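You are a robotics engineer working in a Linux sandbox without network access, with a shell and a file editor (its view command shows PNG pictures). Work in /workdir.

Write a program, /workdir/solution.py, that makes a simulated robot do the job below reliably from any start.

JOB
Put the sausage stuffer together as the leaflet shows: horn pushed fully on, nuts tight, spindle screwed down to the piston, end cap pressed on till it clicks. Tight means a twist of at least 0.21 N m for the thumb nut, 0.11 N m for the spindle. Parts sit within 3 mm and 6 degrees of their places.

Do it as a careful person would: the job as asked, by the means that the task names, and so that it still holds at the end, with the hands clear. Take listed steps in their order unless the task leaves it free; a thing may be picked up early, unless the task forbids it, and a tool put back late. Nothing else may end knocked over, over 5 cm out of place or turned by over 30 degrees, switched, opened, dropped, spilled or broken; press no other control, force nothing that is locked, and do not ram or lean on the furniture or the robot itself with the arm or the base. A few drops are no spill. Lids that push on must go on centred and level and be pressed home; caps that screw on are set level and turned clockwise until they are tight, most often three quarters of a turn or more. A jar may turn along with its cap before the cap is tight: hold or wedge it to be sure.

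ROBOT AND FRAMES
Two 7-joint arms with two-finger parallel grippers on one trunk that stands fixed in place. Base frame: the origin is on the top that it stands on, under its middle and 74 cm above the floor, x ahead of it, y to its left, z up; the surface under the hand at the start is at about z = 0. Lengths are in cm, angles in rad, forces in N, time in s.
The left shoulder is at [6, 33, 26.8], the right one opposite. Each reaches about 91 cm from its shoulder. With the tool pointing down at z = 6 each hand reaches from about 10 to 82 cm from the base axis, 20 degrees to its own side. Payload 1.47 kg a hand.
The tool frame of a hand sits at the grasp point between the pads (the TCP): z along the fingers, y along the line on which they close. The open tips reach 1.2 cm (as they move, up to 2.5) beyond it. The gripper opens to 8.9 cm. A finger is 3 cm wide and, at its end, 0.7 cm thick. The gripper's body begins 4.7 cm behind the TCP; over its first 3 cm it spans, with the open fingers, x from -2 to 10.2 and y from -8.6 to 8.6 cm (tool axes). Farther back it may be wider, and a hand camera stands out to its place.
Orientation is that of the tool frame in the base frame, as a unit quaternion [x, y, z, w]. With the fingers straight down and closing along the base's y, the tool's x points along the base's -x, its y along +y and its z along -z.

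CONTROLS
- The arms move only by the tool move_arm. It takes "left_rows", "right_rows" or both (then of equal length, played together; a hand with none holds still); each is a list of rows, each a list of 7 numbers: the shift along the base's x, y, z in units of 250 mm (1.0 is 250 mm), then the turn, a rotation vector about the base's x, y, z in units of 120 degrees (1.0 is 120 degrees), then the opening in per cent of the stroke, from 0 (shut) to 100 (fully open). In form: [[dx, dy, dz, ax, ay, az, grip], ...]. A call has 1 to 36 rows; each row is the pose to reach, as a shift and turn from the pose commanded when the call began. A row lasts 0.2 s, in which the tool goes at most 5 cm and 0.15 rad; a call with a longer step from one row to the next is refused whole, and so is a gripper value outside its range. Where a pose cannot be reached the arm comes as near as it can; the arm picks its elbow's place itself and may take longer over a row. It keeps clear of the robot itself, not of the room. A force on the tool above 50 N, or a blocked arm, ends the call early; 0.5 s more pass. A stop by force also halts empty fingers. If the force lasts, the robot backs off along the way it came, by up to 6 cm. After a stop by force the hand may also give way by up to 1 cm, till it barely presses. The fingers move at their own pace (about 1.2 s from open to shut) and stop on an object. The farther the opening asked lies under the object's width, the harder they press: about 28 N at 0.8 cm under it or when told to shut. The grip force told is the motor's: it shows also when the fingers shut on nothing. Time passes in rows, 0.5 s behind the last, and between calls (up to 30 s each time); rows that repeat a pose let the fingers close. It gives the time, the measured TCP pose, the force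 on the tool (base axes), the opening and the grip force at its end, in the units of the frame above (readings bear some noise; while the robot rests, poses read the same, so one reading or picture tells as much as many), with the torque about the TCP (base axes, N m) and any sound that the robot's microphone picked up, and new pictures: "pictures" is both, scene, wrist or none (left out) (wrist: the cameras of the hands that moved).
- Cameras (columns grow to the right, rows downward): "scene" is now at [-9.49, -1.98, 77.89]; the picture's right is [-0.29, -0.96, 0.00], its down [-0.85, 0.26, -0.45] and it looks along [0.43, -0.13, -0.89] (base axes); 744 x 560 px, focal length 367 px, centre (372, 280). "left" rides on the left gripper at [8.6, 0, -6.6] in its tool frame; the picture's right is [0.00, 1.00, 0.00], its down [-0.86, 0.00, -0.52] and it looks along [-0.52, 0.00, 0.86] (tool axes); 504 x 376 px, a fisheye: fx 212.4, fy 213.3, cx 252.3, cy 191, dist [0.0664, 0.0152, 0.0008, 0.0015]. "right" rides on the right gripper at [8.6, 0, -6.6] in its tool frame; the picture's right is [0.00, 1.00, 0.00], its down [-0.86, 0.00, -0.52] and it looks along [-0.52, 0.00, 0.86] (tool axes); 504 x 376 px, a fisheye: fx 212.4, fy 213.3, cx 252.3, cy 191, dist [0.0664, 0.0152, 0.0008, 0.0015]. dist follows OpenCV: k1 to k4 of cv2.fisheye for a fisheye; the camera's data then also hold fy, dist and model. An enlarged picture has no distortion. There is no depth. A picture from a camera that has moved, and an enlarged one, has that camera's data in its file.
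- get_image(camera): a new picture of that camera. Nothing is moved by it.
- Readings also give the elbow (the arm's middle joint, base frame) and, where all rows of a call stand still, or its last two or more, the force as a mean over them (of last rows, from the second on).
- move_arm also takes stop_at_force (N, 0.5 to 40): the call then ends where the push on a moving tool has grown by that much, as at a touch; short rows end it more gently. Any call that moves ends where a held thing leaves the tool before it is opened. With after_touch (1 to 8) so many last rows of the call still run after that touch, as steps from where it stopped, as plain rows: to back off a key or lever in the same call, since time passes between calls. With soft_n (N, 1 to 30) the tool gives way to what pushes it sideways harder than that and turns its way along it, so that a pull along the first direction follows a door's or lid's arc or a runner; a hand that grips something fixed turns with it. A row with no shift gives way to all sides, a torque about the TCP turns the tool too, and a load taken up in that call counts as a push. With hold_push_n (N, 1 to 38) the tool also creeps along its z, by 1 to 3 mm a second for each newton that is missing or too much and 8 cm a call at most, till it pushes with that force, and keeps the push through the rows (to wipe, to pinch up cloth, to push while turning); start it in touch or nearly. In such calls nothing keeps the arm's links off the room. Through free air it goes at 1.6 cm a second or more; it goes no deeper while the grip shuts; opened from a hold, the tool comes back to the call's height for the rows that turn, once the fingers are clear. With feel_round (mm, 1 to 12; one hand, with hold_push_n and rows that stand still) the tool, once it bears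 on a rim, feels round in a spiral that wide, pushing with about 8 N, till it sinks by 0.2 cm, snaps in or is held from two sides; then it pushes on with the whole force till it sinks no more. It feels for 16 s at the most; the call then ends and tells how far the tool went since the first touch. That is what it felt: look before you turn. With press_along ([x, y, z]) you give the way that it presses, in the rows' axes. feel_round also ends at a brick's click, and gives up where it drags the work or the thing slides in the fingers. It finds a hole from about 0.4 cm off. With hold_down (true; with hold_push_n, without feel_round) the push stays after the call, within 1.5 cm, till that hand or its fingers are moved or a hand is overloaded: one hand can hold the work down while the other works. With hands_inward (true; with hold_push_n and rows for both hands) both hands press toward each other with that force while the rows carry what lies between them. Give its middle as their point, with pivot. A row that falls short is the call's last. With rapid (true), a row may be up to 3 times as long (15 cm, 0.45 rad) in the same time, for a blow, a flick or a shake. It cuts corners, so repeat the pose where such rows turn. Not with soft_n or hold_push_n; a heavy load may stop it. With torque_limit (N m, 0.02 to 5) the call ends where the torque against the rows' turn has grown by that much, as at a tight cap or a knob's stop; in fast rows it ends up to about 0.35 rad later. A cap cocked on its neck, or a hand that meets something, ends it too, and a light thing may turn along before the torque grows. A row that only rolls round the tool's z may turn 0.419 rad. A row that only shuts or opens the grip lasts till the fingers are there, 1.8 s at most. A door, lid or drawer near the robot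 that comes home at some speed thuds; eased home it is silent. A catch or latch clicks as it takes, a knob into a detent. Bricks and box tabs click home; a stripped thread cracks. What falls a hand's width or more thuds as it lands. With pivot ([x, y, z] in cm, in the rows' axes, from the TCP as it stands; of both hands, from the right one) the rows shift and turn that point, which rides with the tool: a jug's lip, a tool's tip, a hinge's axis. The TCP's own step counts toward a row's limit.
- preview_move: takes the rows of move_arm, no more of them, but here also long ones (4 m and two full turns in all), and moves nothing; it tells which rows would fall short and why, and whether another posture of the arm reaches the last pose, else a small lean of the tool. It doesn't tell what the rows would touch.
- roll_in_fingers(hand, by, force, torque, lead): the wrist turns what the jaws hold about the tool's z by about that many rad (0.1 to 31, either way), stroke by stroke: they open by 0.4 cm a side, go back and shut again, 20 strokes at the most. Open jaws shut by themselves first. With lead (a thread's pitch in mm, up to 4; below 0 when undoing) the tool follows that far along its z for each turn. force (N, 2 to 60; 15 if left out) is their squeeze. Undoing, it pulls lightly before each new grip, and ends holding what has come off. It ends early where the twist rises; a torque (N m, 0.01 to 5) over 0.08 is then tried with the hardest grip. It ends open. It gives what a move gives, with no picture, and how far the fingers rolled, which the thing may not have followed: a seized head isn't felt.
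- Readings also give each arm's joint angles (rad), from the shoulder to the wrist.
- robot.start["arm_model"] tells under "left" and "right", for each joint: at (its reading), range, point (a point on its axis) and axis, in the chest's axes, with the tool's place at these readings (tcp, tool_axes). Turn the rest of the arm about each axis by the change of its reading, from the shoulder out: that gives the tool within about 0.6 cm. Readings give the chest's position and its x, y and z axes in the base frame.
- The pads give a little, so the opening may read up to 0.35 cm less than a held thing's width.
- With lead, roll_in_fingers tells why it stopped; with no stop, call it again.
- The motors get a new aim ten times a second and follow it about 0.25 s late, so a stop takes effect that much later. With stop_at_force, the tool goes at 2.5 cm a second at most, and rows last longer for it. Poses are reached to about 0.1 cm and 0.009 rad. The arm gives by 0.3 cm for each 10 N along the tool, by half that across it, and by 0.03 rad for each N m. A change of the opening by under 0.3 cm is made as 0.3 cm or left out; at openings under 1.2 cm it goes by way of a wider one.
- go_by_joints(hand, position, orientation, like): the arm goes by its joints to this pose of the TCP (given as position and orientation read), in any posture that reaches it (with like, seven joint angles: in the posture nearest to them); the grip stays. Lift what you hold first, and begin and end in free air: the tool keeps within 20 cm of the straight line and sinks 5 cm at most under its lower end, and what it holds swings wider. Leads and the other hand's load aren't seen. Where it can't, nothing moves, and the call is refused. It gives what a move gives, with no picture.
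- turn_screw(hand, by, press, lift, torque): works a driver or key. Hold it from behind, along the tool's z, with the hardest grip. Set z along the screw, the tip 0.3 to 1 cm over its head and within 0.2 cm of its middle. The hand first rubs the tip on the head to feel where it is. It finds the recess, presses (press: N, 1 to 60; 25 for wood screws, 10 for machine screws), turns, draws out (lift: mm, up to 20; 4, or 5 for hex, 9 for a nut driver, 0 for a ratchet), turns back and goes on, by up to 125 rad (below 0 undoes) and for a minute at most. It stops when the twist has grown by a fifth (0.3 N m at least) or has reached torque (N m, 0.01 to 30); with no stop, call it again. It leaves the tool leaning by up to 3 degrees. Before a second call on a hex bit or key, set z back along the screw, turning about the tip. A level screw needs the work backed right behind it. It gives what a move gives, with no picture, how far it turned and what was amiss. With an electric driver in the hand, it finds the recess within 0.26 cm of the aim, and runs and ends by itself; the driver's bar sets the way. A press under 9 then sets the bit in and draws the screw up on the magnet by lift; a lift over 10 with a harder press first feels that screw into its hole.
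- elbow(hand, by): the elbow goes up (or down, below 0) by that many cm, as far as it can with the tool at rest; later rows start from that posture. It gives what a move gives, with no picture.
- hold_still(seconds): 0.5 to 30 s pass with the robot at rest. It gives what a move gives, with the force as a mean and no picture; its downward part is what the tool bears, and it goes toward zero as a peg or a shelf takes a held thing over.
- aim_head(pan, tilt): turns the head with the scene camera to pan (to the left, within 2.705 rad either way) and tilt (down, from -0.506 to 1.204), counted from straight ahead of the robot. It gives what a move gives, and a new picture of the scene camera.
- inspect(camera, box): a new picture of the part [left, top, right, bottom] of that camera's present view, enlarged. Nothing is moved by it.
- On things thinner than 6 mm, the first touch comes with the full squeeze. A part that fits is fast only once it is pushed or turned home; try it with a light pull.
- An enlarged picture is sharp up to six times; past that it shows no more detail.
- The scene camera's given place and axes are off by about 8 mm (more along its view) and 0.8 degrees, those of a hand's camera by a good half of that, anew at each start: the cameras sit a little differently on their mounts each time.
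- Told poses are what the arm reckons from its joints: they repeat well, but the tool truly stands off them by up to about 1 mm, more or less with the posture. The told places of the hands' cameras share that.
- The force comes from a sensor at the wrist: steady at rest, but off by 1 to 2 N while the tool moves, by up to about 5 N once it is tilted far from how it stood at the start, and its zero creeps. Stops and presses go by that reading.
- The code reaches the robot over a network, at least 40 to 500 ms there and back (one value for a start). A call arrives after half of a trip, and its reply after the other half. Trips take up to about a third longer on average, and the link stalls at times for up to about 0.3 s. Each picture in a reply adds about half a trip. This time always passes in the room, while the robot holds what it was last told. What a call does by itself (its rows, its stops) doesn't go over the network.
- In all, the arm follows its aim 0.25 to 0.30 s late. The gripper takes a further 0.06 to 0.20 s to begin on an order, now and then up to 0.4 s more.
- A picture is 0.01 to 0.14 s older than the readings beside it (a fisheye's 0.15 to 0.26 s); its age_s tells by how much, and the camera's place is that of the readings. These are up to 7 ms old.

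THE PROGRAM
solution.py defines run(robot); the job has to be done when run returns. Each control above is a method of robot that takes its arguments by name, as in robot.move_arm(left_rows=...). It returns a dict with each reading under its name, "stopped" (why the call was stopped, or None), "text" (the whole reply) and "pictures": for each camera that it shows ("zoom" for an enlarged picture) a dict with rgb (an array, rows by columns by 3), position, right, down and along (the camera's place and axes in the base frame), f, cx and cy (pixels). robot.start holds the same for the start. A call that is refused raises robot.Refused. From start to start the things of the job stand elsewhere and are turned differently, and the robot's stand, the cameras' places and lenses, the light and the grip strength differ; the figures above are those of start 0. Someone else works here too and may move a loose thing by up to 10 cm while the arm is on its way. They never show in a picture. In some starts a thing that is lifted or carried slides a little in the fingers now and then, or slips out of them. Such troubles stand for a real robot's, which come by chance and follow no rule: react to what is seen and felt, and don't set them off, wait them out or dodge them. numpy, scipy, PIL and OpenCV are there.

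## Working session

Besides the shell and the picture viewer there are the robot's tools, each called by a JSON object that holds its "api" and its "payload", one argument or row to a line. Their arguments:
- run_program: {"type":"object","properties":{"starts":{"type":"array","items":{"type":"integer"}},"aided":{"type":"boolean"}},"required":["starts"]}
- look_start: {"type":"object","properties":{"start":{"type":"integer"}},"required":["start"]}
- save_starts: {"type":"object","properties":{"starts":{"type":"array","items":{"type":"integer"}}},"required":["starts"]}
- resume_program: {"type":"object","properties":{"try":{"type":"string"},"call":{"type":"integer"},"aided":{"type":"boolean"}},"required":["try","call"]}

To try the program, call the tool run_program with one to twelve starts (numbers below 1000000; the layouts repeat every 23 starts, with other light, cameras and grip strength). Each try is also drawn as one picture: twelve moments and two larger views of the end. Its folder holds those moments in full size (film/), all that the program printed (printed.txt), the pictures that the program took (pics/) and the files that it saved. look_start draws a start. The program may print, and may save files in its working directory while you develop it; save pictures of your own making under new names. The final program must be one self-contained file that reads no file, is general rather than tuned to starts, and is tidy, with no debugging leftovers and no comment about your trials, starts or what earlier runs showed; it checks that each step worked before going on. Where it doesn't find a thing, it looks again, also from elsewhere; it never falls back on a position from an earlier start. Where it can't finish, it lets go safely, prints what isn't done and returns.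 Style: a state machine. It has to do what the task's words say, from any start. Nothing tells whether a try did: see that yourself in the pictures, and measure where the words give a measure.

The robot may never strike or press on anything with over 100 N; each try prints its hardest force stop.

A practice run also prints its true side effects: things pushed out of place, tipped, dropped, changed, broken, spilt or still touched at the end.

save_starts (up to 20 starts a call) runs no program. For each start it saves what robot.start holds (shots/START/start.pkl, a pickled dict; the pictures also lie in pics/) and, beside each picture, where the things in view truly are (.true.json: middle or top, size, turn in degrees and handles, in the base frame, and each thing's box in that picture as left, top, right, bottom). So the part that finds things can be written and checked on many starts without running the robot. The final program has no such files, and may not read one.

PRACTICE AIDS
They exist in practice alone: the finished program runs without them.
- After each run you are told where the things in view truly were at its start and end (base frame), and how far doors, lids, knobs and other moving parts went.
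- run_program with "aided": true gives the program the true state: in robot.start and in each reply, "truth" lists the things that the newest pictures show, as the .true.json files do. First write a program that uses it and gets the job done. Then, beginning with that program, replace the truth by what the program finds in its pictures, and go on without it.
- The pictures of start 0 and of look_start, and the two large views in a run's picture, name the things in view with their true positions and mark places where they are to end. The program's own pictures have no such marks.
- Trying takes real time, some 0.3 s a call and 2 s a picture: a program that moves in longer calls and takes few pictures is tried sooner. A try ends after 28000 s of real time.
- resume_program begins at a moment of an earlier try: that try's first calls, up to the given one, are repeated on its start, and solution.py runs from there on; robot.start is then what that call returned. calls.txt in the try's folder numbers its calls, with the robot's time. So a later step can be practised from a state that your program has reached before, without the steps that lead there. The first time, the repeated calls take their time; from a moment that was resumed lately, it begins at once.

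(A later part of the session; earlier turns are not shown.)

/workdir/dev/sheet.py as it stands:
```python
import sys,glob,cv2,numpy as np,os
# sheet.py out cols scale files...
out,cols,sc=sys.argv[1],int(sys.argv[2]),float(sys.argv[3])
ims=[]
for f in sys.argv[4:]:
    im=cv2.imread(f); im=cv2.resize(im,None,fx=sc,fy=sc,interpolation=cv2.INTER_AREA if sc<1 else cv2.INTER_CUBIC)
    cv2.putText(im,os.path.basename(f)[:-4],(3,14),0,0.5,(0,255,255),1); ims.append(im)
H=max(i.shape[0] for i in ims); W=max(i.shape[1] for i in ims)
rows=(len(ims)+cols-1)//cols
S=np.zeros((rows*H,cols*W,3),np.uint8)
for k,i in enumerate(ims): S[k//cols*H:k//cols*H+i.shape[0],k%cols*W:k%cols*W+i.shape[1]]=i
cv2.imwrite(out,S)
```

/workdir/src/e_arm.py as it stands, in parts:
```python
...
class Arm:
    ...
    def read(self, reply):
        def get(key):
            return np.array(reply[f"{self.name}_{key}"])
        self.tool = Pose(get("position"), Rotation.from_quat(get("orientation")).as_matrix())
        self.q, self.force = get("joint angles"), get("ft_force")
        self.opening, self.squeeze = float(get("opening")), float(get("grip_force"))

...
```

{"api": "run_program", "payload": {
  "starts": [124,125,126,127,128,129,130,131,132,133,134,135]
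}}

```text
start 124: the program ran to its end; ended at 1236 s after 577 calls; force stops 0; side effects: none; picture: runs/034_start124/film.png
truly, at the start (base frame, cm): stuffer base middle [34.7, -10.6, 7.9], turned -90.0 degrees; drip dish middle [46.1, -41.7, 1.1], turned 60.0 degrees; stuffer barrel middle [11.3, -8.5, 5.0], turned -115.0 degrees; stuffing horn middle [30.3, 8.6, 2.7], turned -90.0 degrees; piston middle [39.3, -31.2, 2.1], turned 62.0 degrees; crossbar middle [23.1, -27.4, 0.6], turned -5.0 degrees; spacer ring middle [20.3, 4.1, 0.4], turned -109.0 degrees; crank middle [30.4, 21.0, 2.2], turned -65.0 degrees; thumb nut middle [38.0, -23.8, 0.7], turned -43.0 degrees; thumb nut middle [39.2, -49.2, 0.7], turned 67.0 degrees; spindle middle [30.2, 2.1, 6.6], turned -90.0 degrees; end cap middle [38.0, 20.9, 0.9], turned 49.0 degrees; leaflet middle [60.4, -12.5, 13.3], turned -90.0 degrees; parts rest middle [30.2, 5.6, 1.6], turned -90.0 degrees
truly, at the end (base frame, cm): stuffer base middle [34.7, -10.6, 7.9], turned -90.0 degrees; drip dish middle [28.4, -10.5, 2.1], turned 120.0 degrees; stuffer barrel middle [37.6, -10.6, 6.0], turned -91.0 degrees; stuffing horn middle [31.1, -10.5, 5.2], turned -91.0 degrees; piston middle [39.3, -10.6, 9.9], turned 92.0 degrees; crossbar middle [39.2, -10.6, 13.6], turned 90.0 degrees; spacer ring middle [39.2, -10.6, 21.3], turned -137.0 degrees; crank middle [39.2, -13.8, 23.8], turned -89.0 degrees; thumb nut middle [39.3, -4.8, 14.9], turned -32.0 degrees; thumb nut middle [39.2, -16.4, 14.9], turned 111.0 degrees; spindle middle [39.2, -10.6, 18.0], turned -89.0 degrees; end cap middle [39.2, -10.6, 23.6], turned 19.0 degrees
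barrel: it isn't where it was
cap: the right hand is 0.5 cm off its aim: stopped in row 2 (right hand): the force on the tool changed by as much as was asked; the commanded pose now lies on the row's line, as far along as the tool got
cap: the right hand is 0.8 cm off its aim: stopped in row 2 (right hand): the force on the tool changed by as much as was asked; the commanded pose now lies on the row's line, as far along as the tool got
cap: the right hand is 0.9 cm off its aim: stopped in row 2 (right hand): the force on the tool changed by as much as was asked; the commanded pose now lies on the row's line, as far along as the tool got
cap: the right hand is 0.8 cm off its aim: stopped in row 2 (right hand): the force on the tool changed by as much as was asked; the commanded pose now lies on the row's line, as far along as the tool got
cap: the right hand is 0.9 cm off its aim: stopped in row 2 (right hand): the force on the tool changed by as much as was asked; the commanded pose now lies on the row's line, as far along as the tool got
cap: the right hand is 0.7 cm off its aim: stopped in row 2 (right hand): the force on the tool changed by as much as was asked; the commanded pose now lies on the row's line, as far along as the tool got
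Not done: cap
calls 577 t 1235.9 real 1724

start 125: the program ran to its end; ended at 383 s after 263 calls; force stops 0; side effects: none; picture: runs/034_start125/film.png
truly, at the start (base frame, cm): stuffer base middle [20.5, 9.4, 7.9], turned -86.0 degrees; drip dish middle [14.4, -8.9, 1.1], turned 2.0 degrees; stuffer barrel middle [28.6, -14.9, 5.0], turned 151.0 degrees; stuffing horn middle [26.3, 32.8, 2.7], turned -61.0 degrees; piston middle [43.7, -25.7, 2.1], turned -120.0 degrees; crossbar middle [41.8, 3.6, 0.6], turned -61.0 degrees; spacer ring middle [41.8, 49.1, 0.4], turned 23.0 degrees; crank middle [27.1, 50.8, 2.2], turned 2.0 degrees; thumb nut middle [28.3, -27.1, 0.7], turned -17.0 degrees; thumb nut middle [33.8, -34.9, 0.7], turned 93.0 degrees; spindle middle [29.4, 27.1, 6.6], turned -61.0 degrees; end cap middle [42.5, 20.4, 0.9], turned -121.0 degrees; leaflet middle [60.2, 16.7, 13.3], turned -89.0 degrees; parts rest middle [27.7, 30.1, 1.6], turned -61.0 degrees
truly, at the end (base frame, cm): stuffer base middle [20.5, 9.4, 7.9], turned -86.0 degrees; drip dish middle [14.2, 9.0, 2.1], turned 5.0 degrees; stuffer barrel middle [23.2, 9.6, 6.0], turned -86.0 degrees; stuffing horn middle [16.8, 9.2, 5.2], turned -85.0 degrees; piston middle [31.3, -8.5, 2.1], turned -120.0 degrees; crossbar middle [41.8, 3.6, 0.6], turned -61.0 degrees; spacer ring middle [41.8, 49.1, 0.4], turned 23.0 degrees; crank middle [27.1, 50.8, 2.2], turned 2.0 degrees; thumb nut middle [28.3, -27.1, 0.7], turned -17.0 degrees; thumb nut middle [33.8, -34.9, 0.7], turned 93.0 degrees; spindle middle [29.4, 27.1, 6.6], turned -61.0 degrees; end cap middle [42.5, 20.4, 0.9], turned -121.0 degrees
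piston: the right arm left its route: None
piston: the right arm left its route: None
piston: the right arm left its route: None
piston: the right arm left its route: None
piston: the right arm left its route: None
piston: the right arm left its route: None
Not done: piston, crossbar, first nut, second nut, spindle, ring, crank, cap
calls 263 t 383.2 real 601

start 126: the program ran to its end; ended at 1073 s after 542 calls; force stops 0; side effects: none; picture: runs/034_start126/film.png
truly, at the start (base frame, cm): stuffer base middle [39.3, -19.6, 7.9], turned -9.0 degrees; drip dish middle [18.6, -59.0, 1.1], turned 163.0 degrees; stuffer barrel middle [19.3, -31.7, 5.0], turned -54.0 degrees; stuffing horn middle [26.7, 4.6, 2.7], turned -76.0 degrees; piston middle [45.6, -62.7, 2.1], turned 4.0 degrees; crossbar middle [40.3, -40.4, 0.6], turned 72.0 degrees; spacer ring middle [36.5, 19.3, 0.4], turned -154.0 degrees; crank middle [43.0, 1.0, 2.2], turned 144.0 degrees; thumb nut middle [25.1, -44.1, 0.7], turned 177.0 degrees; thumb nut middle [23.9, -13.7, 0.7], turned 150.0 degrees; spindle middle [28.2, -1.8, 6.6], turned -76.0 degrees; end cap middle [14.1, -2.9, 0.9], turned 31.0 degrees; leaflet middle [60.6, -17.9, 13.3], turned -90.0 degrees; parts rest middle [27.3, 1.6, 1.6], turned -76.0 degrees
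truly, at the end (base frame, cm): stuffer base middle [39.3, -19.6, 7.9], turned -9.0 degrees; drip dish middle [38.4, -25.8, 2.1], turned -115.0 degrees; stuffer barrel middle [39.7, -16.9, 6.0], turned -9.0 degrees; stuffing horn middle [38.7, -23.2, 5.2], turned -9.0 degrees; piston middle [40.0, -15.2, 9.9], turned 82.0 degrees; crossbar middle [40.0, -15.1, 13.6], turned 171.0 degrees; spacer ring middle [36.5, 19.3, 0.4], turned -154.0 degrees; crank middle [43.0, 1.0, 2.2], turned 144.0 degrees; thumb nut middle [34.3, -14.3, 14.9], turned -177.0 degrees; thumb nut middle [45.7, -16.1, 14.9], turned 124.0 degrees; spindle middle [28.2, -1.8, 6.6], turned -70.0 degrees; end cap middle [14.1, -2.9, 0.9], turned 31.0 degrees; parts rest middle [27.3, 1.6, 1.6], turned -76.0 degrees; leaflet middle [60.6, -17.9, 13.3], turned -90.0 degrees
piston: the fingers don't hold it (they are 0.0 cm apart)
piston: the right arm left its route: stopped (right hand): the held thing left the tool; the commanded pose is now the measured one
crossbar: the fingers don't hold it (they are 0.0 cm apart)
spindle: the fingers don't hold it (they are 0.0 cm apart)
Not found: spindle
Not done: spindle, ring, crank, cap
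calls 542 t 1073.4 real 1383

start 127: the program ran to its end; ended at 1235 s after 560 calls; force stops 0; side effects: none; picture: runs/034_start127/film.png
truly, at the start (base frame, cm): stuffer base middle [29.9, 4.0, 7.9], turned -87.0 degrees; drip dish middle [9.8, 2.3, 1.1], turned -38.0 degrees; stuffer barrel middle [31.5, -14.3, 5.0], turned -132.0 degrees; stuffing horn middle [33.6, 25.2, 2.7], turned -86.0 degrees; piston middle [19.0, -38.3, 2.1], turned 9.0 degrees; crossbar middle [45.0, -29.5, 0.6], turned -80.0 degrees; spacer ring middle [25.1, 20.1, 0.4], turned -166.0 degrees; crank middle [46.7, -3.3, 2.2], turned -91.0 degrees; thumb nut middle [41.5, -16.0, 0.7], turned -51.0 degrees; thumb nut middle [37.8, -24.7, 0.7], turned 24.0 degrees; spindle middle [34.0, 18.8, 6.6], turned -86.0 degrees; end cap middle [46.3, 24.3, 0.9], turned -65.0 degrees; parts rest middle [33.7, 22.2, 1.6], turned -86.0 degrees; leaflet middle [61.3, -0.2, 13.3], turned -91.0 degrees
truly, at the end (base frame, cm): stuffer base middle [30.0, 4.0, 7.9], turned -87.0 degrees; drip dish middle [23.7, 3.7, 2.1], turned -6.0 degrees; stuffer barrel middle [32.7, 4.1, 6.0], turned -88.0 degrees; stuffing horn middle [26.3, 3.9, 5.2], turned -89.0 degrees; piston middle [34.5, 4.1, 9.9], turned 41.0 degrees; crossbar middle [34.5, 4.3, 13.6], turned -87.0 degrees; spacer ring middle [34.4, 4.3, 21.3], turned 162.0 degrees; crank middle [34.6, 1.1, 23.8], turned -87.0 degrees; thumb nut middle [34.2, 10.0, 14.9], turned -33.0 degrees; thumb nut middle [34.7, -1.6, 14.9], turned 33.0 degrees; spindle middle [34.5, 4.3, 18.0], turned -87.0 degrees; end cap middle [34.5, 4.3, 23.6], turned -62.0 degrees
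barrel: the fingers don't hold it (they are 3.4 cm apart)
The stuffer is put together.
calls 560 t 1234.7 real 1719

start 128: the program ran to its end; ended at 1482 s after 578 calls; force stops 0; side effects: none; picture: runs/034_start128/film.png
truly, at the start (base frame, cm): stuffer base middle [30.2, -11.8, 7.9], turned -92.0 degrees; drip dish middle [13.6, -51.3, 1.1], turned -132.0 degrees; stuffer barrel middle [8.1, -20.3, 5.0], turned 154.0 degrees; stuffing horn middle [33.2, 8.5, 2.7], turned -84.0 degrees; piston middle [46.6, -42.2, 2.1], turned -47.0 degrees; crossbar middle [25.8, -28.3, 0.6], turned 15.0 degrees; spacer ring middle [23.7, 0.6, 0.4], turned 91.0 degrees; crank middle [19.8, 20.0, 2.2], turned 175.0 degrees; thumb nut middle [21.7, -49.6, 0.7], turned -112.0 degrees; thumb nut middle [40.8, -28.9, 0.7], turned 90.0 degrees; spindle middle [33.8, 2.0, 6.6], turned -84.0 degrees; end cap middle [49.1, 15.6, 0.9], turned 95.0 degrees; parts rest middle [33.4, 5.5, 1.6], turned -84.0 degrees; leaflet middle [59.2, -11.4, 13.3], turned -83.0 degrees
truly, at the end (base frame, cm): stuffer base middle [30.2, -11.8, 7.9], turned -92.0 degrees; drip dish middle [23.9, -11.5, 2.1], turned 136.0 degrees; stuffer barrel middle [33.0, -11.9, 6.0], turned -91.0 degrees; stuffing horn middle [26.6, -11.8, 5.2], turned -91.0 degrees; piston middle [34.7, -11.9, 9.9], turned 12.0 degrees; crossbar middle [34.8, -11.9, 13.6], turned 88.0 degrees; spacer ring middle [34.8, -12.0, 21.3], turned 58.0 degrees; crank middle [34.7, -15.1, 23.8], turned -92.0 degrees; thumb nut middle [34.9, -6.2, 14.9], turned -72.0 degrees; thumb nut middle [34.5, -17.8, 14.9], turned 73.0 degrees; spindle middle [34.8, -11.9, 18.0], turned -92.0 degrees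; end cap middle [34.8, -11.9, 23.6], turned 92.0 degrees
The stuffer is put together.
calls 578 t 1482.0 real 1876

start 129: the program did not end by itself; ended at 66 s after 60 calls; force stops 0; side effects: none; picture: runs/034_start129/film.png
truly, at the start (base frame, cm): stuffer base middle [32.9, -5.4, 7.9], turned -89.0 degrees; drip dish middle [30.1, -46.2, 1.1], turned -144.0 degrees; stuffer barrel middle [7.2, -21.4, 5.0], turned -82.0 degrees; stuffing horn middle [30.3, 15.2, 2.7], turned -118.0 degrees; piston middle [46.3, -37.9, 2.1], turned -15.0 degrees; crossbar middle [26.2, -30.2, 0.6], turned 173.0 degrees; spacer ring middle [45.3, 6.1, 0.4], turned 23.0 degrees; crank middle [11.6, 4.6, 2.2], turned -85.0 degrees; thumb nut middle [11.9, -7.7, 0.7], turned 77.0 degrees; thumb nut middle [37.2, -19.0, 0.7], turned 164.0 degrees; spindle middle [27.1, 9.5, 6.6], turned -118.0 degrees; end cap middle [18.4, 10.3, 0.9], turned -145.0 degrees; leaflet middle [60.0, -5.8, 13.3], turned -91.0 degrees; parts rest middle [28.8, 12.6, 1.6], turned -118.0 degrees
truly, at the end (base frame, cm): stuffer base middle [32.9, -5.4, 7.9], turned -89.0 degrees; drip dish middle [30.1, -46.2, 1.1], turned -144.0 degrees; stuffer barrel middle [7.2, -21.4, 5.0], turned -82.0 degrees; stuffing horn middle [30.3, 15.2, 2.7], turned -118.0 degrees; piston middle [46.3, -37.9, 2.1], turned -15.0 degrees; crossbar middle [26.2, -30.2, 0.6], turned 173.0 degrees; spacer ring middle [45.3, 6.1, 0.4], turned 23.0 degrees; crank middle [11.6, 4.6, 2.2], turned -85.0 degrees; thumb nut middle [11.9, -7.7, 0.7], turned 77.0 degrees; thumb nut middle [37.2, -19.0, 0.7], turned 164.0 degrees; spindle middle [27.1, 9.5, 6.6], turned -118.0 degrees; end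 cap middle [18.4, 10.3, 0.9], turned -145.0 degrees

start 130: the program ran to its end; ended at 1197 s after 559 calls; force stops 0; side effects: none; picture: runs/034_start130/film.png
truly, at the start (base frame, cm): stuffer base middle [32.0, -16.3, 7.9], turned -59.0 degrees; drip dish middle [6.6, -22.2, 1.1], turned 30.0 degrees; stuffer barrel middle [12.0, -10.9, 5.0], turned -173.0 degrees; stuffing horn middle [21.5, 15.2, 2.7], turned -101.0 degrees; piston middle [28.9, -33.3, 2.1], turned 20.0 degrees; crossbar middle [42.3, -38.4, 0.6], turned -103.0 degrees; spacer ring middle [34.0, 16.7, 0.4], turned 41.0 degrees; crank middle [35.7, 6.0, 2.2], turned -162.0 degrees; thumb nut middle [14.6, -20.9, 0.7], turned -173.0 degrees; thumb nut middle [31.9, -43.4, 0.7], turned 101.0 degrees; spindle middle [20.2, 8.8, 6.6], turned -101.0 degrees; end cap middle [40.5, 12.6, 0.9], turned -34.0 degrees; leaflet middle [61.0, -10.1, 13.3], turned -90.0 degrees; parts rest middle [20.9, 12.3, 1.6], turned -101.0 degrees
truly, at the end (base frame, cm): stuffer base middle [32.0, -16.3, 7.9], turned -59.0 degrees; drip dish middle [26.7, -19.5, 2.1], turned -60.0 degrees; stuffer barrel middle [34.4, -14.9, 6.0], turned -59.0 degrees; stuffing horn middle [28.9, -18.2, 5.1], turned -59.0 degrees; piston middle [35.9, -14.1, 9.9], turned 81.0 degrees; crossbar middle [35.9, -13.9, 13.6], turned -59.0 degrees; spacer ring middle [34.0, 16.7, 0.4], turned 41.0 degrees; crank middle [35.7, 6.0, 2.2], turned -162.0 degrees; thumb nut middle [32.9, -9.0, 14.9], turned -153.0 degrees; thumb nut middle [38.9, -19.0, 14.9], turned 108.0 degrees; spindle middle [20.1, 8.8, 6.6], turned -108.0 degrees; end cap middle [40.5, 12.6, 0.9], turned -34.0 degrees; parts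 rest middle [20.8, 12.3, 1.6], turned -101.0 degrees
piston: it isn't where it was
crossbar: the fingers don't hold it (they are 0.0 cm apart)
spindle: the fingers don't hold it (they are 0.0 cm apart)
Not found: spindle
Not done: spindle, ring, crank, cap
calls 559 t 1197.3 real 1533

start 131: the program ran to its end; ended at 291 s after 212 calls; force stops 0; side effects: none; picture: runs/034_start131/film.png
truly, at the start (base frame, cm): stuffer base middle [22.1, -2.7, 7.9], turned -84.0 degrees; drip dish middle [9.6, -18.6, 1.1], turned -177.0 degrees; stuffer barrel middle [35.5, -17.6, 5.0], turned 94.0 degrees; stuffing horn middle [25.1, 21.8, 2.7], turned -80.0 degrees; piston middle [20.9, -48.0, 2.1], turned -28.0 degrees; crossbar middle [36.6, -29.1, 0.6], turned 136.0 degrees; spacer ring middle [39.7, 26.7, 0.4], turned 34.0 degrees; crank middle [38.9, 13.6, 2.2], turned 28.0 degrees; thumb nut middle [40.7, -44.7, 0.7], turned -36.0 degrees; thumb nut middle [25.8, -21.5, 0.7], turned -90.0 degrees; spindle middle [26.2, 15.4, 6.6], turned -80.0 degrees; end cap middle [15.5, 21.5, 0.9], turned -94.0 degrees; leaflet middle [56.1, -1.8, 13.3], turned -90.0 degrees; parts rest middle [25.6, 18.8, 1.6], turned -80.0 degrees
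truly, at the end (base frame, cm): stuffer base middle [22.1, -2.7, 7.9], turned -84.0 degrees; drip dish middle [15.8, -3.3, 2.1], turned -142.0 degrees; stuffer barrel middle [35.5, -17.6, 5.0], turned 94.0 degrees; stuffing horn middle [25.1, 21.8, 2.7], turned -80.0 degrees; crossbar middle [36.6, -29.1, 0.6], turned 136.0 degrees; spacer ring middle [39.7, 26.7, 0.4], turned 34.0 degrees; crank middle [38.9, 13.6, 2.2], turned 28.0 degrees; thumb nut middle [40.7, -44.7, 0.7], turned -36.0 degrees; thumb nut middle [25.8, -21.5, 0.7], turned -90.0 degrees; spindle middle [26.2, 15.4, 6.6], turned -80.0 degrees; end cap middle [15.5, 21.5, 0.9], turned -94.0 degrees
Not found: barrel
Not done: barrel, horn, piston, crossbar, first nut, second nut, spindle, ring, crank, cap
calls 212 t 290.9 real 416

start 132: the program ran to its end; ended at 1305 s after 591 calls; force stops 0; side effects: none; picture: runs/034_start132/film.png
truly, at the start (base frame, cm): stuffer base middle [28.4, -6.1, 7.9], turned 0.0 degrees; drip dish middle [39.2, -52.7, 1.1], turned 145.0 degrees; stuffer barrel middle [9.5, -15.9, 5.0], turned -42.0 degrees; stuffing horn middle [31.2, 15.9, 2.7], turned -79.0 degrees; piston middle [15.5, -40.9, 2.1], turned -12.0 degrees; crossbar middle [41.9, -8.3, 0.6], turned 77.0 degrees; spacer ring middle [42.5, 3.8, 0.4], turned 61.0 degrees; crank middle [7.1, 9.1, 2.2], turned 2.0 degrees; thumb nut middle [31.0, -26.9, 0.7], turned -90.0 degrees; thumb nut middle [37.9, -22.2, 0.7], turned -127.0 degrees; spindle middle [32.3, 9.5, 6.6], turned -79.0 degrees; end cap middle [19.3, 20.8, 0.9], turned -68.0 degrees; parts rest middle [31.6, 12.9, 1.6], turned -79.0 degrees; leaflet middle [59.2, -5.8, 13.3], turned -96.0 degrees
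truly, at the end (base frame, cm): stuffer base middle [28.4, -6.1, 7.9], turned 0.0 degrees; drip dish middle [28.4, -12.3, 2.1], turned -155.0 degrees; stuffer barrel middle [28.4, -3.4, 6.0], turned -1.0 degrees; stuffing horn middle [28.3, -9.7, 5.2], turned 0.0 degrees; piston middle [28.4, -1.6, 9.9], turned 109.0 degrees; crossbar middle [28.5, -1.5, 13.6], turned 0.0 degrees; spacer ring middle [28.5, -1.6, 21.3], turned 32.0 degrees; crank middle [31.6, -1.5, 23.8], turned 1.0 degrees; thumb nut middle [22.6, -1.6, 14.9], turned -53.0 degrees; thumb nut middle [34.2, -1.6, 14.9], turned -110.0 degrees; spindle middle [28.5, -1.5, 18.0], turned -119.0 degrees; end cap middle [28.5, -1.5, 23.6], turned -95.0 degrees
The stuffer is put together.
calls 591 t 1304.5 real 1768

start 133: the program did not end by itself; ended at 68 s after 66 calls; force stops 0; side effects: none; picture: runs/034_start133/film.png
truly, at the start (base frame, cm): stuffer base middle [22.9, -13.1, 7.9], turned 133.0 degrees; drip dish middle [57.9, -42.1, 1.1], turned 81.0 degrees; stuffer barrel middle [34.8, -23.0, 5.0], turned -17.0 degrees; stuffing horn middle [10.2, 6.5, 2.7], turned -50.0 degrees; piston middle [27.2, -33.9, 2.1], turned -35.0 degrees; crossbar middle [37.0, -52.4, 0.6], turned -103.0 degrees; spacer ring middle [30.3, 1.0, 0.4], turned 7.0 degrees; crank middle [23.5, 9.6, 2.2], turned 40.0 degrees; thumb nut middle [51.4, -46.2, 0.7], turned 76.0 degrees; thumb nut middle [37.4, -4.4, 0.7], turned 106.0 degrees; spindle middle [14.3, 1.4, 6.6], turned -50.0 degrees; end cap middle [9.1, 24.0, 0.9], turned 174.0 degrees; leaflet middle [46.5, 11.1, 13.3], turned -44.0 degrees; parts rest middle [12.1, 4.1, 1.6], turned -50.0 degrees
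truly, at the end (base frame, cm): stuffer base middle [22.9, -13.1, 7.9], turned 133.0 degrees; drip dish middle [57.9, -42.1, 1.1], turned 81.0 degrees; stuffer barrel middle [34.8, -23.0, 5.0], turned -17.0 degrees; stuffing horn middle [10.2, 6.5, 2.7], turned -50.0 degrees; piston middle [27.2, -33.9, 2.1], turned -35.0 degrees; crossbar middle [37.0, -52.4, 0.6], turned -103.0 degrees; spacer ring middle [30.3, 1.0, 0.4], turned 7.0 degrees; crank middle [23.5, 9.6, 2.2], turned 40.0 degrees; thumb nut middle [51.4, -46.2, 0.7], turned 76.0 degrees; thumb nut middle [37.4, -4.4, 0.7], turned 106.0 degrees; spindle middle [14.3, 1.4, 6.6], turned -50.0 degrees; end cap middle [9.1, 24.0, 0.9], turned 174.0 degrees

start 134: the program ran to its end; ended at 1335 s after 592 calls; force stops 0; side effects: none; picture: runs/034_start134/film.png
truly, at the start (base frame, cm): stuffer base middle [30.1, 13.8, 7.9], turned -88.0 degrees; drip dish middle [44.8, -2.7, 1.1], turned -65.0 degrees; stuffer barrel middle [28.4, -3.0, 5.0], turned -88.0 degrees; stuffing horn middle [37.5, 34.8, 2.7], turned -84.0 degrees; piston middle [11.3, -18.5, 2.1], turned 163.0 degrees; crossbar middle [41.8, -21.8, 0.6], turned -47.0 degrees; spacer ring middle [45.9, 19.0, 0.4], turned 50.0 degrees; crank middle [17.4, 35.8, 2.2], turned -63.0 degrees; thumb nut middle [37.1, -6.4, 0.7], turned 112.0 degrees; thumb nut middle [17.1, 0.5, 0.7], turned -179.0 degrees; spindle middle [38.1, 28.3, 6.6], turned -84.0 degrees; end cap middle [33.5, 51.2, 0.9], turned 121.0 degrees; leaflet middle [61.1, 13.1, 13.3], turned -90.0 degrees; parts rest middle [37.7, 31.8, 1.6], turned -84.0 degrees
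truly, at the end (base frame, cm): stuffer base middle [30.1, 13.8, 7.9], turned -88.0 degrees; drip dish middle [23.9, 13.6, 2.1], turned -32.0 degrees; stuffer barrel middle [32.9, 13.9, 6.0], turned -88.0 degrees; stuffing horn middle [26.4, 13.8, 5.2], turned -89.0 degrees; piston middle [34.6, 14.0, 9.9], turned -136.0 degrees; crossbar middle [34.6, 14.0, 13.6], turned -88.0 degrees; spacer ring middle [34.6, 13.9, 21.3], turned 22.0 degrees; crank middle [34.8, 10.8, 23.8], turned -87.0 degrees; thumb nut middle [34.4, 19.8, 14.9], turned 129.0 degrees; thumb nut middle [34.9, 8.2, 14.9], turned -162.0 degrees; spindle middle [34.6, 14.0, 18.0], turned -87.0 degrees; end cap middle [34.6, 14.0, 23.6], turned 63.0 degrees
horn: the left arm left its route: None
piston: go_by_joints was refused: it found no way there; nothing moved
piston: go_by_joints was refused: it found no way there; nothing moved
The stuffer is put together.
calls 592 t 1335.1 real 1746

start 135: the program ran to its end; ended at 190 s after 115 calls; force stops 0; side effects: none; picture: runs/034_start135/film.png
truly, at the start (base frame, cm): stuffer base middle [28.6, 3.0, 7.9], turned -93.0 degrees; drip dish middle [12.1, -44.9, 1.1], turned -9.0 degrees; stuffer barrel middle [31.8, -31.3, 5.0], turned 94.0 degrees; stuffing horn middle [20.7, 23.2, 2.7], turned -74.0 degrees; piston middle [19.7, -11.0, 2.1], turned -87.0 degrees; crossbar middle [41.0, -16.9, 0.6], turned -71.0 degrees; spacer ring middle [44.4, -3.8, 0.4], turned -10.0 degrees; crank middle [42.4, 8.0, 2.2], turned 88.0 degrees; thumb nut middle [33.3, -10.5, 0.7], turned 60.0 degrees; thumb nut middle [7.6, -21.7, 0.7], turned -134.0 degrees; spindle middle [22.4, 16.9, 6.6], turned -74.0 degrees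; end cap middle [41.5, 36.0, 0.9], turned 26.0 degrees; parts rest middle [21.4, 20.3, 1.6], turned -74.0 degrees; leaflet middle [60.6, 2.1, 13.3], turned -90.0 degrees
truly, at the end (base frame, cm): stuffer base middle [28.6, 3.0, 7.9], turned -93.0 degrees; drip dish middle [3.4, -47.8, 1.1], turned -9.0 degrees; stuffer barrel middle [31.8, -31.3, 5.0], turned 94.0 degrees; stuffing horn middle [20.7, 23.2, 2.7], turned -74.0 degrees; piston middle [19.7, -11.0, 2.1], turned -87.0 degrees; crossbar middle [41.0, -16.9, 0.6], turned -71.0 degrees; spacer ring middle [44.4, -3.8, 0.4], turned -10.0 degrees; crank middle [42.4, 8.0, 2.2], turned 88.0 degrees; thumb nut middle [33.3, -10.5, 0.7], turned 60.0 degrees; thumb nut middle [7.6, -21.7, 0.7], turned -134.0 degrees; spindle middle [22.4, 16.9, 6.6], turned -74.0 degrees; end cap middle [41.5, 36.0, 0.9], turned 26.0 degrees
dish: it isn't where it was
dish: neither hand can take it
dish: neither hand can take it
dish: neither hand can take it
dish: neither hand can take it
dish: neither hand can take it
Not done: dish, barrel, horn, piston, crossbar, first nut, second nut, spindle, ring, crank, cap
calls 115 t 189.7 real 276
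```

```bash
cd /workdir; for n in 129 133; do cat runs/034_start$n/printed.txt | tail -5; tail -3 runs/034_start$n/log.txt | cut -c1-250; tail -3 runs/034_start$n/calls.txt | cut -c1-200; ls runs/034_start$n | head -30 | tr '\n' ' '; done; dmesg 2>/dev/null | tail -5; grep -A40 "cap approach" runs/034_start124/log.txt | cut -c1-220 | head -50
```

```text
   #45 calibrate sup 0.82 d [ 0.63 -0.2  -0.47] [-0.3 -0.5 -0. ] at [32.64 -5.97 -0.47] -88.8
   #49 calibrate sup 0.86 d [-0.13 -0.55 -0.46] [-0.5  0.1  0. ] at [32.28 -5.21 -0.46] -88.8
#50 t=58 real=92 dish survey right
58 65.1 s inspect
59 65.3 s inspect
60 65.5 s inspect
calls.txt ck0000.pkl ck0012.pkl ck0030.pkl ck0050.pkl film film.png log.txt m0012.pkl p0017.pkl p0021.pkl p0025.pkl p0029.pkl p0037.pkl p0041.pkl p0045.pkl p0049.pkl pics printed.txt solution.py start.pkl v0012_survey.jpg v0017_dish_calibrate.jpg v0021_dish_calibrate.jpg v0025_dish_calibrate.jpg v0029_dish_calibrate.jpg v0037_dish_calibrate.jpg v0041_dish_calibrate.jpg v0045_dish_calibrate.jpg v0049_dish_calibrate.jpg    #50 calibrate sup 0.71 d [-0.21  0.22  0.29] [ 0.1  0.2 -0. ] at [ 23.01 -13.39   0.29] 132.6
   #54 calibrate sup 0.68 d [-0.33 -0.17  0.28] [-0.1  0.4 -0. ] at [ 23.38 -13.21   0.28] 132.6
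#55 t=62 real=96 dish survey right
64 67.2 s inspect
65 67.5 s inspect
66 67.7 s inspect
calls.txt ck0000.pkl ck0014.pkl ck0034.pkl ck0055.pkl film film.png log.txt m0014.pkl p0021.pkl p0025.pkl p0029.pkl p0033.pkl p0042.pkl p0046.pkl p0050.pkl p0054.pkl pics printed.txt solution.py start.pkl v0014_survey.jpg v0021_dish_calibrate.jpg v0025_dish_calibrate.jpg v0029_dish_calibrate.jpg v0033_dish_calibrate.jpg v0042_dish_calibrate.jpg v0046_dish_calibrate.jpg v0050_dish_calibrate.jpg v0054_dish_calibrate.jpg #467 t=1103 real=1558 cap approach right
   #472 see_lying sup 0.78 d [0.09 0.08 0.  ] [0. 0. 0.] at [37.92 21.02  0.  ] 0.0
#472 t=1110 real=1562 cap take right
   #473 move_arm right stop_at_force=8.0 ->  [37.81 21.04  6.25] F [0.2, 0.1, -0.3] M [-0.04, 0.03, 0.01] open 3.7 0.1
   #474 see_lying sup 0.85 d [-0.01  0.04  0.  ] [0. 0. 0.] at [37.91 21.06  0.  ] 0.0
   #475 move_arm right stop_at_force=8.0 ->  [37.87 21.08  2.79] F [0.3, -0.1, -0.3] M [-0.01, 0.04, 0.01] open 3.7 0.0
#477 t=1122 real=1570 cap carry right
#479 t=1125 real=1573 cap align right
   #482 see_load sup 0.55 d [-0.01 -0.06 -0.05] [-0.   0.2  0. ] at [ 39.16 -10.55  28.56] 78.5
   #483 see_load sup 0.66 d [-0.16 -0.05  0.12] [-0.   0.8  0. ] at [ 39.18 -10.69  28.38] -37.6
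   #484 see_seat sup 0.54 d [-0.06  0.02 -0.01] [0.  0.  0.2] at [ 39.15 -10.47  23.78] -28.8
   #485 move_arm right stop_at_force=8.0 ->  [ 39.18 -10.45  27.56] F [-0.2, 0.1, -0.3] M [-0.04, -0.02, 0.01] open 2.15 27.5
   #486 move_arm right stop_at_force=8.0 ->  [ 39.2  -10.45  26.88] F [0.2, -0.1, -0.2] M [-0.01, 0.02, 0.01] open 2.15 28.2
   #487 move_arm right stop_at_force=8.0 ->  [ 39.21 -10.34  26.89] F [0.3, -0.2, -0.2] M [0.01, 0.04, 0.01] open 2.15 27.7
   #488 move_arm right stop_at_force=8.0 ->  [ 39.23 -10.47  26.98] F [0.2, 0.1, -0.3] M [-0.04, 0.03, 0.01] open 2.15 28.3
#488 t=1134 real=1583 cap insert right
   #489 move_arm right stop_at_force=10.0 soft_n=1.5 ->  row 9 (right hand): force [ 39.26 -10.42  25.74] F [-0.6, -0.2, 1.4] M [-0.04, 0.01, 0.02] open 2.15 28.2
   #490 move_arm right  ->  [ 39.25 -10.42  25.72] F [-0.4, -0.4, 2.1] M [0.01, 0.0, 0.01] open 2.15 28.1
   #491 move_arm right  ->  [ 39.26 -10.42  25.71] F [-1.1, -0.7, 4.3] M [-0.02, 0.01, 0.01] open 2.15 28.3
   #492 move_arm right  ->  [ 39.26 -10.41  25.7 ] F [-2.6, -1.7, 7.7] M [-0.06, 0.07, 0.01] open 2.15 28.0
   #493 move_arm right  ->  [ 39.26 -10.41  25.7 ] F [-3.5, -2.3, 9.5] M [-0.06, 0.06, 0.01] open 2.15 27.9
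   #494 move_arm right  ->  [ 39.25 -10.41  25.69] F [-1.8, -2.2, 10.8] M [-0.09, 0.05, 0.01] open 2.15 28.1
   #495 move_arm right  ->  [ 39.25 -10.43  25.69] F [-1.7, -0.9, 12.3] M [-0.03, 0.07, 0.01] open 2.15 27.8
   #496 move_arm right  ->  [ 39.26 -10.43  25.71] F [-0.5, -0.1, 2.6] M [-0.02, -0.02, 0.01] open 2.15 27.7
   #498 see_load sup 0.44 d [ 0.04 -0.03  0.06] [-0.  -1.5  0. ] at [ 39.22 -10.39  23.56] -99.3
   #499 see_load sup 0.74 d [ 0.89 -0.04  0.92] [-0.  14.8  0.1] at [39.19 -9.54 22.69] -87.4
#499 t=1145 real=1608 cap click right
   #503 move_arm right stop_at_force=8.0 ->  row 2 (right hand): force [ 39.24 -10.37  27.07] F [-0.5, 0.1, 1.3] M [-0.05, 0.02, 0.0] open 0.0 22.3
   TROUBLE the right hand is 0.5 cm off its aim: stopped in row 2 (right hand): the force on the tool changed by as much as was asked; the commanded pose now lies on the row's line, as far along as the tool got
#503 t=1151 real=1614 cap recover right
#505 t=1154 real=1617 cap regrip right
   #506 see_on_seat sup 0.62 d [-0.   -0.02 -0.19] [0. 0. 0.] at [ 39.14 -10.49  23.09] -28.8
   #508 move_arm right stop_at_force=8.0 ->  [ 39.16 -10.49  25.86] F [0.1, 0.1, 0.0] M [-0.05, 0.02, 0.01] open 3.6 0.0
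#509 t=1159 real=1621 cap insert right
   #510 move_arm right stop_at_force=10.0 soft_n=1.5 ->  row 5 (right hand): force [ 39.18 -10.49  25.67] F [1.7, 0.8, 0.0] M [-0.11, 0.01, 0.04] open 2.15 27.6 heard: snap
   #512 see_load sup 0.45 d [ 0.03 -0.07  0.06] [-0.  -0.8 -0. ] at [ 39.12 -10.46  23.51] -48.1
   #513 see_load sup 0.77 d [ 0.69 -0.05  1.32] [-0.  18.1 -0. ] at [39.14 -9.8  22.26] -90.4
#513 t=1161 real=1629 cap click right
   #517 move_arm right stop_at_force=8.0 ->  row 2 (right hand): force [ 39.15 -10.47  26.92] F [-0.2, -0.1, 0.6] M [-0.06, 0.04, 0.01] open 0.0 22.6
   TROUBLE the right hand is 0.8 cm off its aim: stopped in row 2 (right hand): the force on the tool changed by as much as was asked; the commanded pose now lies on the row's line, as far along as the tool got
#517 t=1167 real=1635 cap recover right
```

```bash
cd /workdir; ls runs/034_start124/v048* runs/034_start124/v049* | tr '\n' ' '; python dev/sheet.py pics/s.png 4 0.8 runs/034_start124/v048[234]* runs/034_start124/v049[89]* runs/034_start124/v0506* $(ls runs/034_start128/*cap_see_load.jpg | tail -2); grep -h -A22 "cap carry" runs/034_start{127,128,132,134}/log.txt | grep -E "see_load" | cut -c1-120
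```

```text
runs/034_start124/v0482_cap_see_load.jpg runs/034_start124/v0483_cap_see_load.jpg runs/034_start124/v0484_cap_see_seat.jpg runs/034_start124/v0498_cap_see_load.jpg runs/034_start124/v0499_cap_see_load.jpg    #499 see_load sup 0.70 d [0.02 0.02 0.  ] [ 0. -0. -0.] at [34.6   4.23 28.48] 175.3
   #519 see_load sup 0.65 d [-0.02  0.03 -0.  ] [ 0.  -0.3  0. ] at [34.52  4.19 23.59] -53.5
   #518 see_load sup 0.70 d [0.03 0.07 0.06] [ 0.  -0.2  0. ] at [ 34.68 -12.08  28.32] 132.6
   #538 see_load sup 0.60 d [ 0.03 -0.03 -0.01] [-0.  0. -0.] at [ 34.87 -11.87  23.57] 37.2
   #539 see_load sup 0.72 d [0.02 0.02 0.01] [-0.   0.2 -0. ] at [28.44 -1.49 28.47] -35.7
   #554 see_load sup 0.67 d [-0.   -0.01  0.01] [-0.   0.1  0. ] at [28.41 -1.45 23.59] 131.9
   #548 see_load sup 0.70 d [ 0.   -0.03  0.  ] [ 0. -0.  0.] at [34.66 13.79 28.49] -23.9
   #554 see_load sup 0.61 d [-0.01 -0.04 -0.  ] [-0.  -0.1  0. ] at [34.68 13.87 23.59] -160.2
```

View /workdir/pics/s.png

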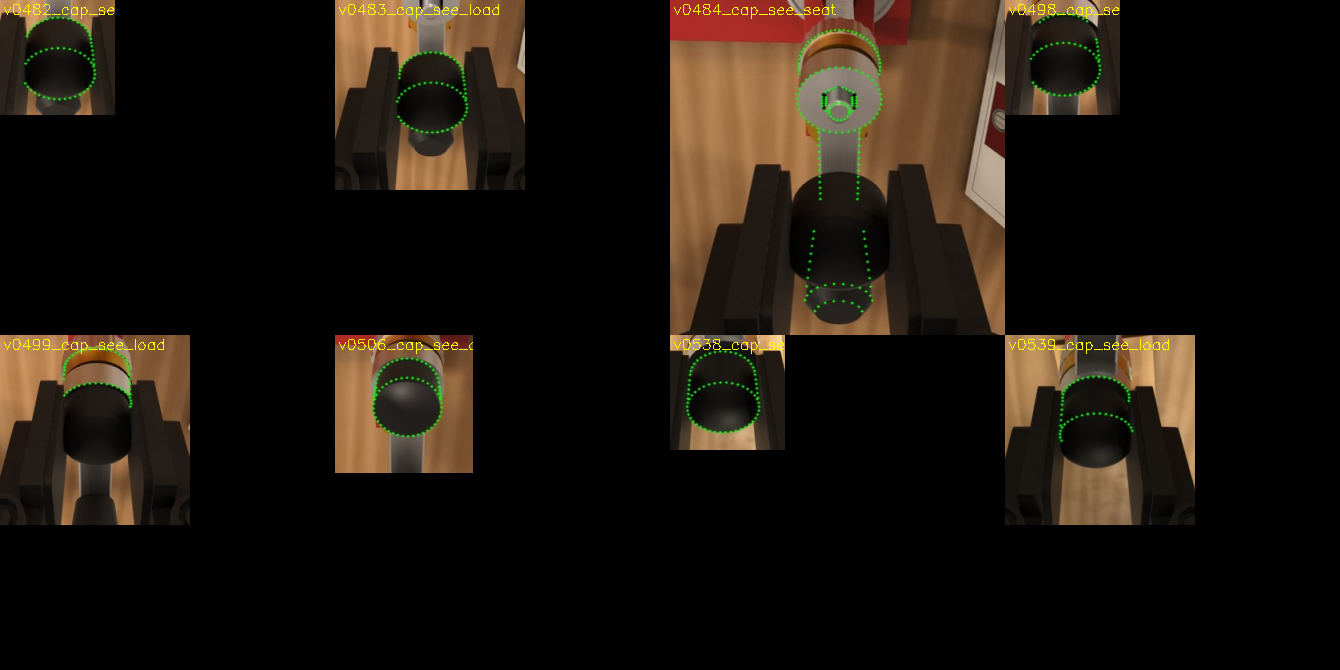

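```bash
cd /workdir; grep -B3 -A14 "piston approach" runs/034_start125/log.txt | cut -c1-200 | sed -n 1,60p; python - <<'EOF'
import re
L=open('/workdir/runs/034_start125/calls.txt').read().split('\n')
print('\n'.join(l[:300] for l in L[205:225]))
EOF
grep -B6 -A3 "TROUBLE" runs/034_start134/log.txt | cut -c1-200
```

```text
#220 t=318 real=530 horn release right
   #223 see_on_seat sup 0.89 d [-0.12  0.08 -0.02] [ 0.   0.  -0.3] at [16.75  9.26  5.19] -86.7
#225 t=324 real=540 piston seek right
#225 t=324 real=540 piston approach right
   #233 see_lying sup 0.83 d [ 0.03 -0.03  0.  ] [0. 0. 0.] at [ 43.64 -25.67   0.  ] 0.0
#233 t=336 real=550 piston take right
   #234 move_arm right stop_at_force=8.0 ->  [ 43.74 -25.72   8.92] F [0.0, 0.1, 0.4] M [-0.01, -0.01, 0.01] open 3.11 0.1
   #235 see_lying sup 0.91 d [0.02 0.   0.  ] [0. 0. 0.] at [ 43.66 -25.67   0.  ] 0.0
   #236 move_arm right stop_at_force=8.0 ->  [ 43.62 -25.7    5.41] F [0.1, 0.2, 0.5] M [-0.04, 0.01, 0.01] open 3.11 0.1
#238 t=348 real=562 piston carry right
   TROUBLE the right arm left its route: None
#241 t=352 real=567 piston recover right
#242 t=353 real=568 piston seek right
#242 t=353 real=568 piston carry right
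   TROUBLE the right arm left its route: None
#243 t=355 real=569 piston recover right
#244 t=356 real=571 piston seek right
#244 t=356 real=571 piston carry right
206 304.7 s move_arm
207 305.7 s move_arm
208 306.8 s move_arm
209 307.8 s move_arm
210 308.8 s move_arm
211 309.9 s move_arm
212 310.9 s move_arm
213 312.0 s move_arm
214 313.0 s move_arm
215 314.1 s move_arm
216 315.1 s move_arm
217 316.8 s move_arm
218 317.9 s hold_still
219 318.0 s inspect
220 318.2 s inspect
221 319.9 s move_arm
222 321.4 s move_arm
223 321.4 s inspect
224 322.6 s move_arm
225 324.0 s move_arm
#160 t=261 real=391 horn take right
   #161 move_arm right stop_at_force=8.0 ->  [27.09 -3.09  6.48] F [0.4, 0.4, 0.2] M [-0.05, 0.07, -0.01] open 3.96 0.0
   #162 see_lying sup 0.97 d [ 0.05 -0.06  0.  ] [-0.   0.2  0.1] at [27.07 -2.99  1.14] -179.9
   #163 move_arm right stop_at_force=8.0 ->  [27.07 -4.03  3.03] F [0.1, 0.7, 0.2] M [-0.09, 0.03, 0.01] open 3.96 0.1
#165 t=273 real=402 horn carry right
#168 t=280 real=411 horn brace right
   TROUBLE the left arm left its route: None
#170 t=285 real=419 horn recover right
#171 t=287 real=420 horn seek right
#171 t=287 real=420 horn carry right
--
   #267 see_lying sup 0.81 d [-0.4   0.09  0.  ] [0. 0. 0.] at [ 11.34 -18.47   0.  ] 0.0
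#267 t=400 real=634 piston take left
   #268 move_arm left stop_at_force=8.0 ->  [ 11.28 -18.52   8.91] F [0.4, -0.4, -0.3] M [0.07, 0.05, 0.02] open 3.19 0.0
   #269 see_lying sup 0.84 d [ 0.02 -0.04  0.  ] [0. 0. 0.] at [ 11.35 -18.51   0.  ] 0.0
   #270 move_arm left stop_at_force=8.0 ->  [ 11.32 -18.56   5.38] F [0.2, -0.2, 0.0] M [0.04, 0.03, 0.02] open 3.19 0.0
#272 t=412 real=645 piston carry left
   TROUBLE go_by_joints was refused: it found no way there; nothing moved
#274 t=414 real=647 piston recover left
#275 t=415 real=648 piston seek left
#275 t=415 real=648 piston carry left
   TROUBLE go_by_joints was refused: it found no way there; nothing moved
#276 t=415 real=649 piston recover left
#277 t=416 real=650 piston seek left
#277 t=416 real=650 piston carry left
```

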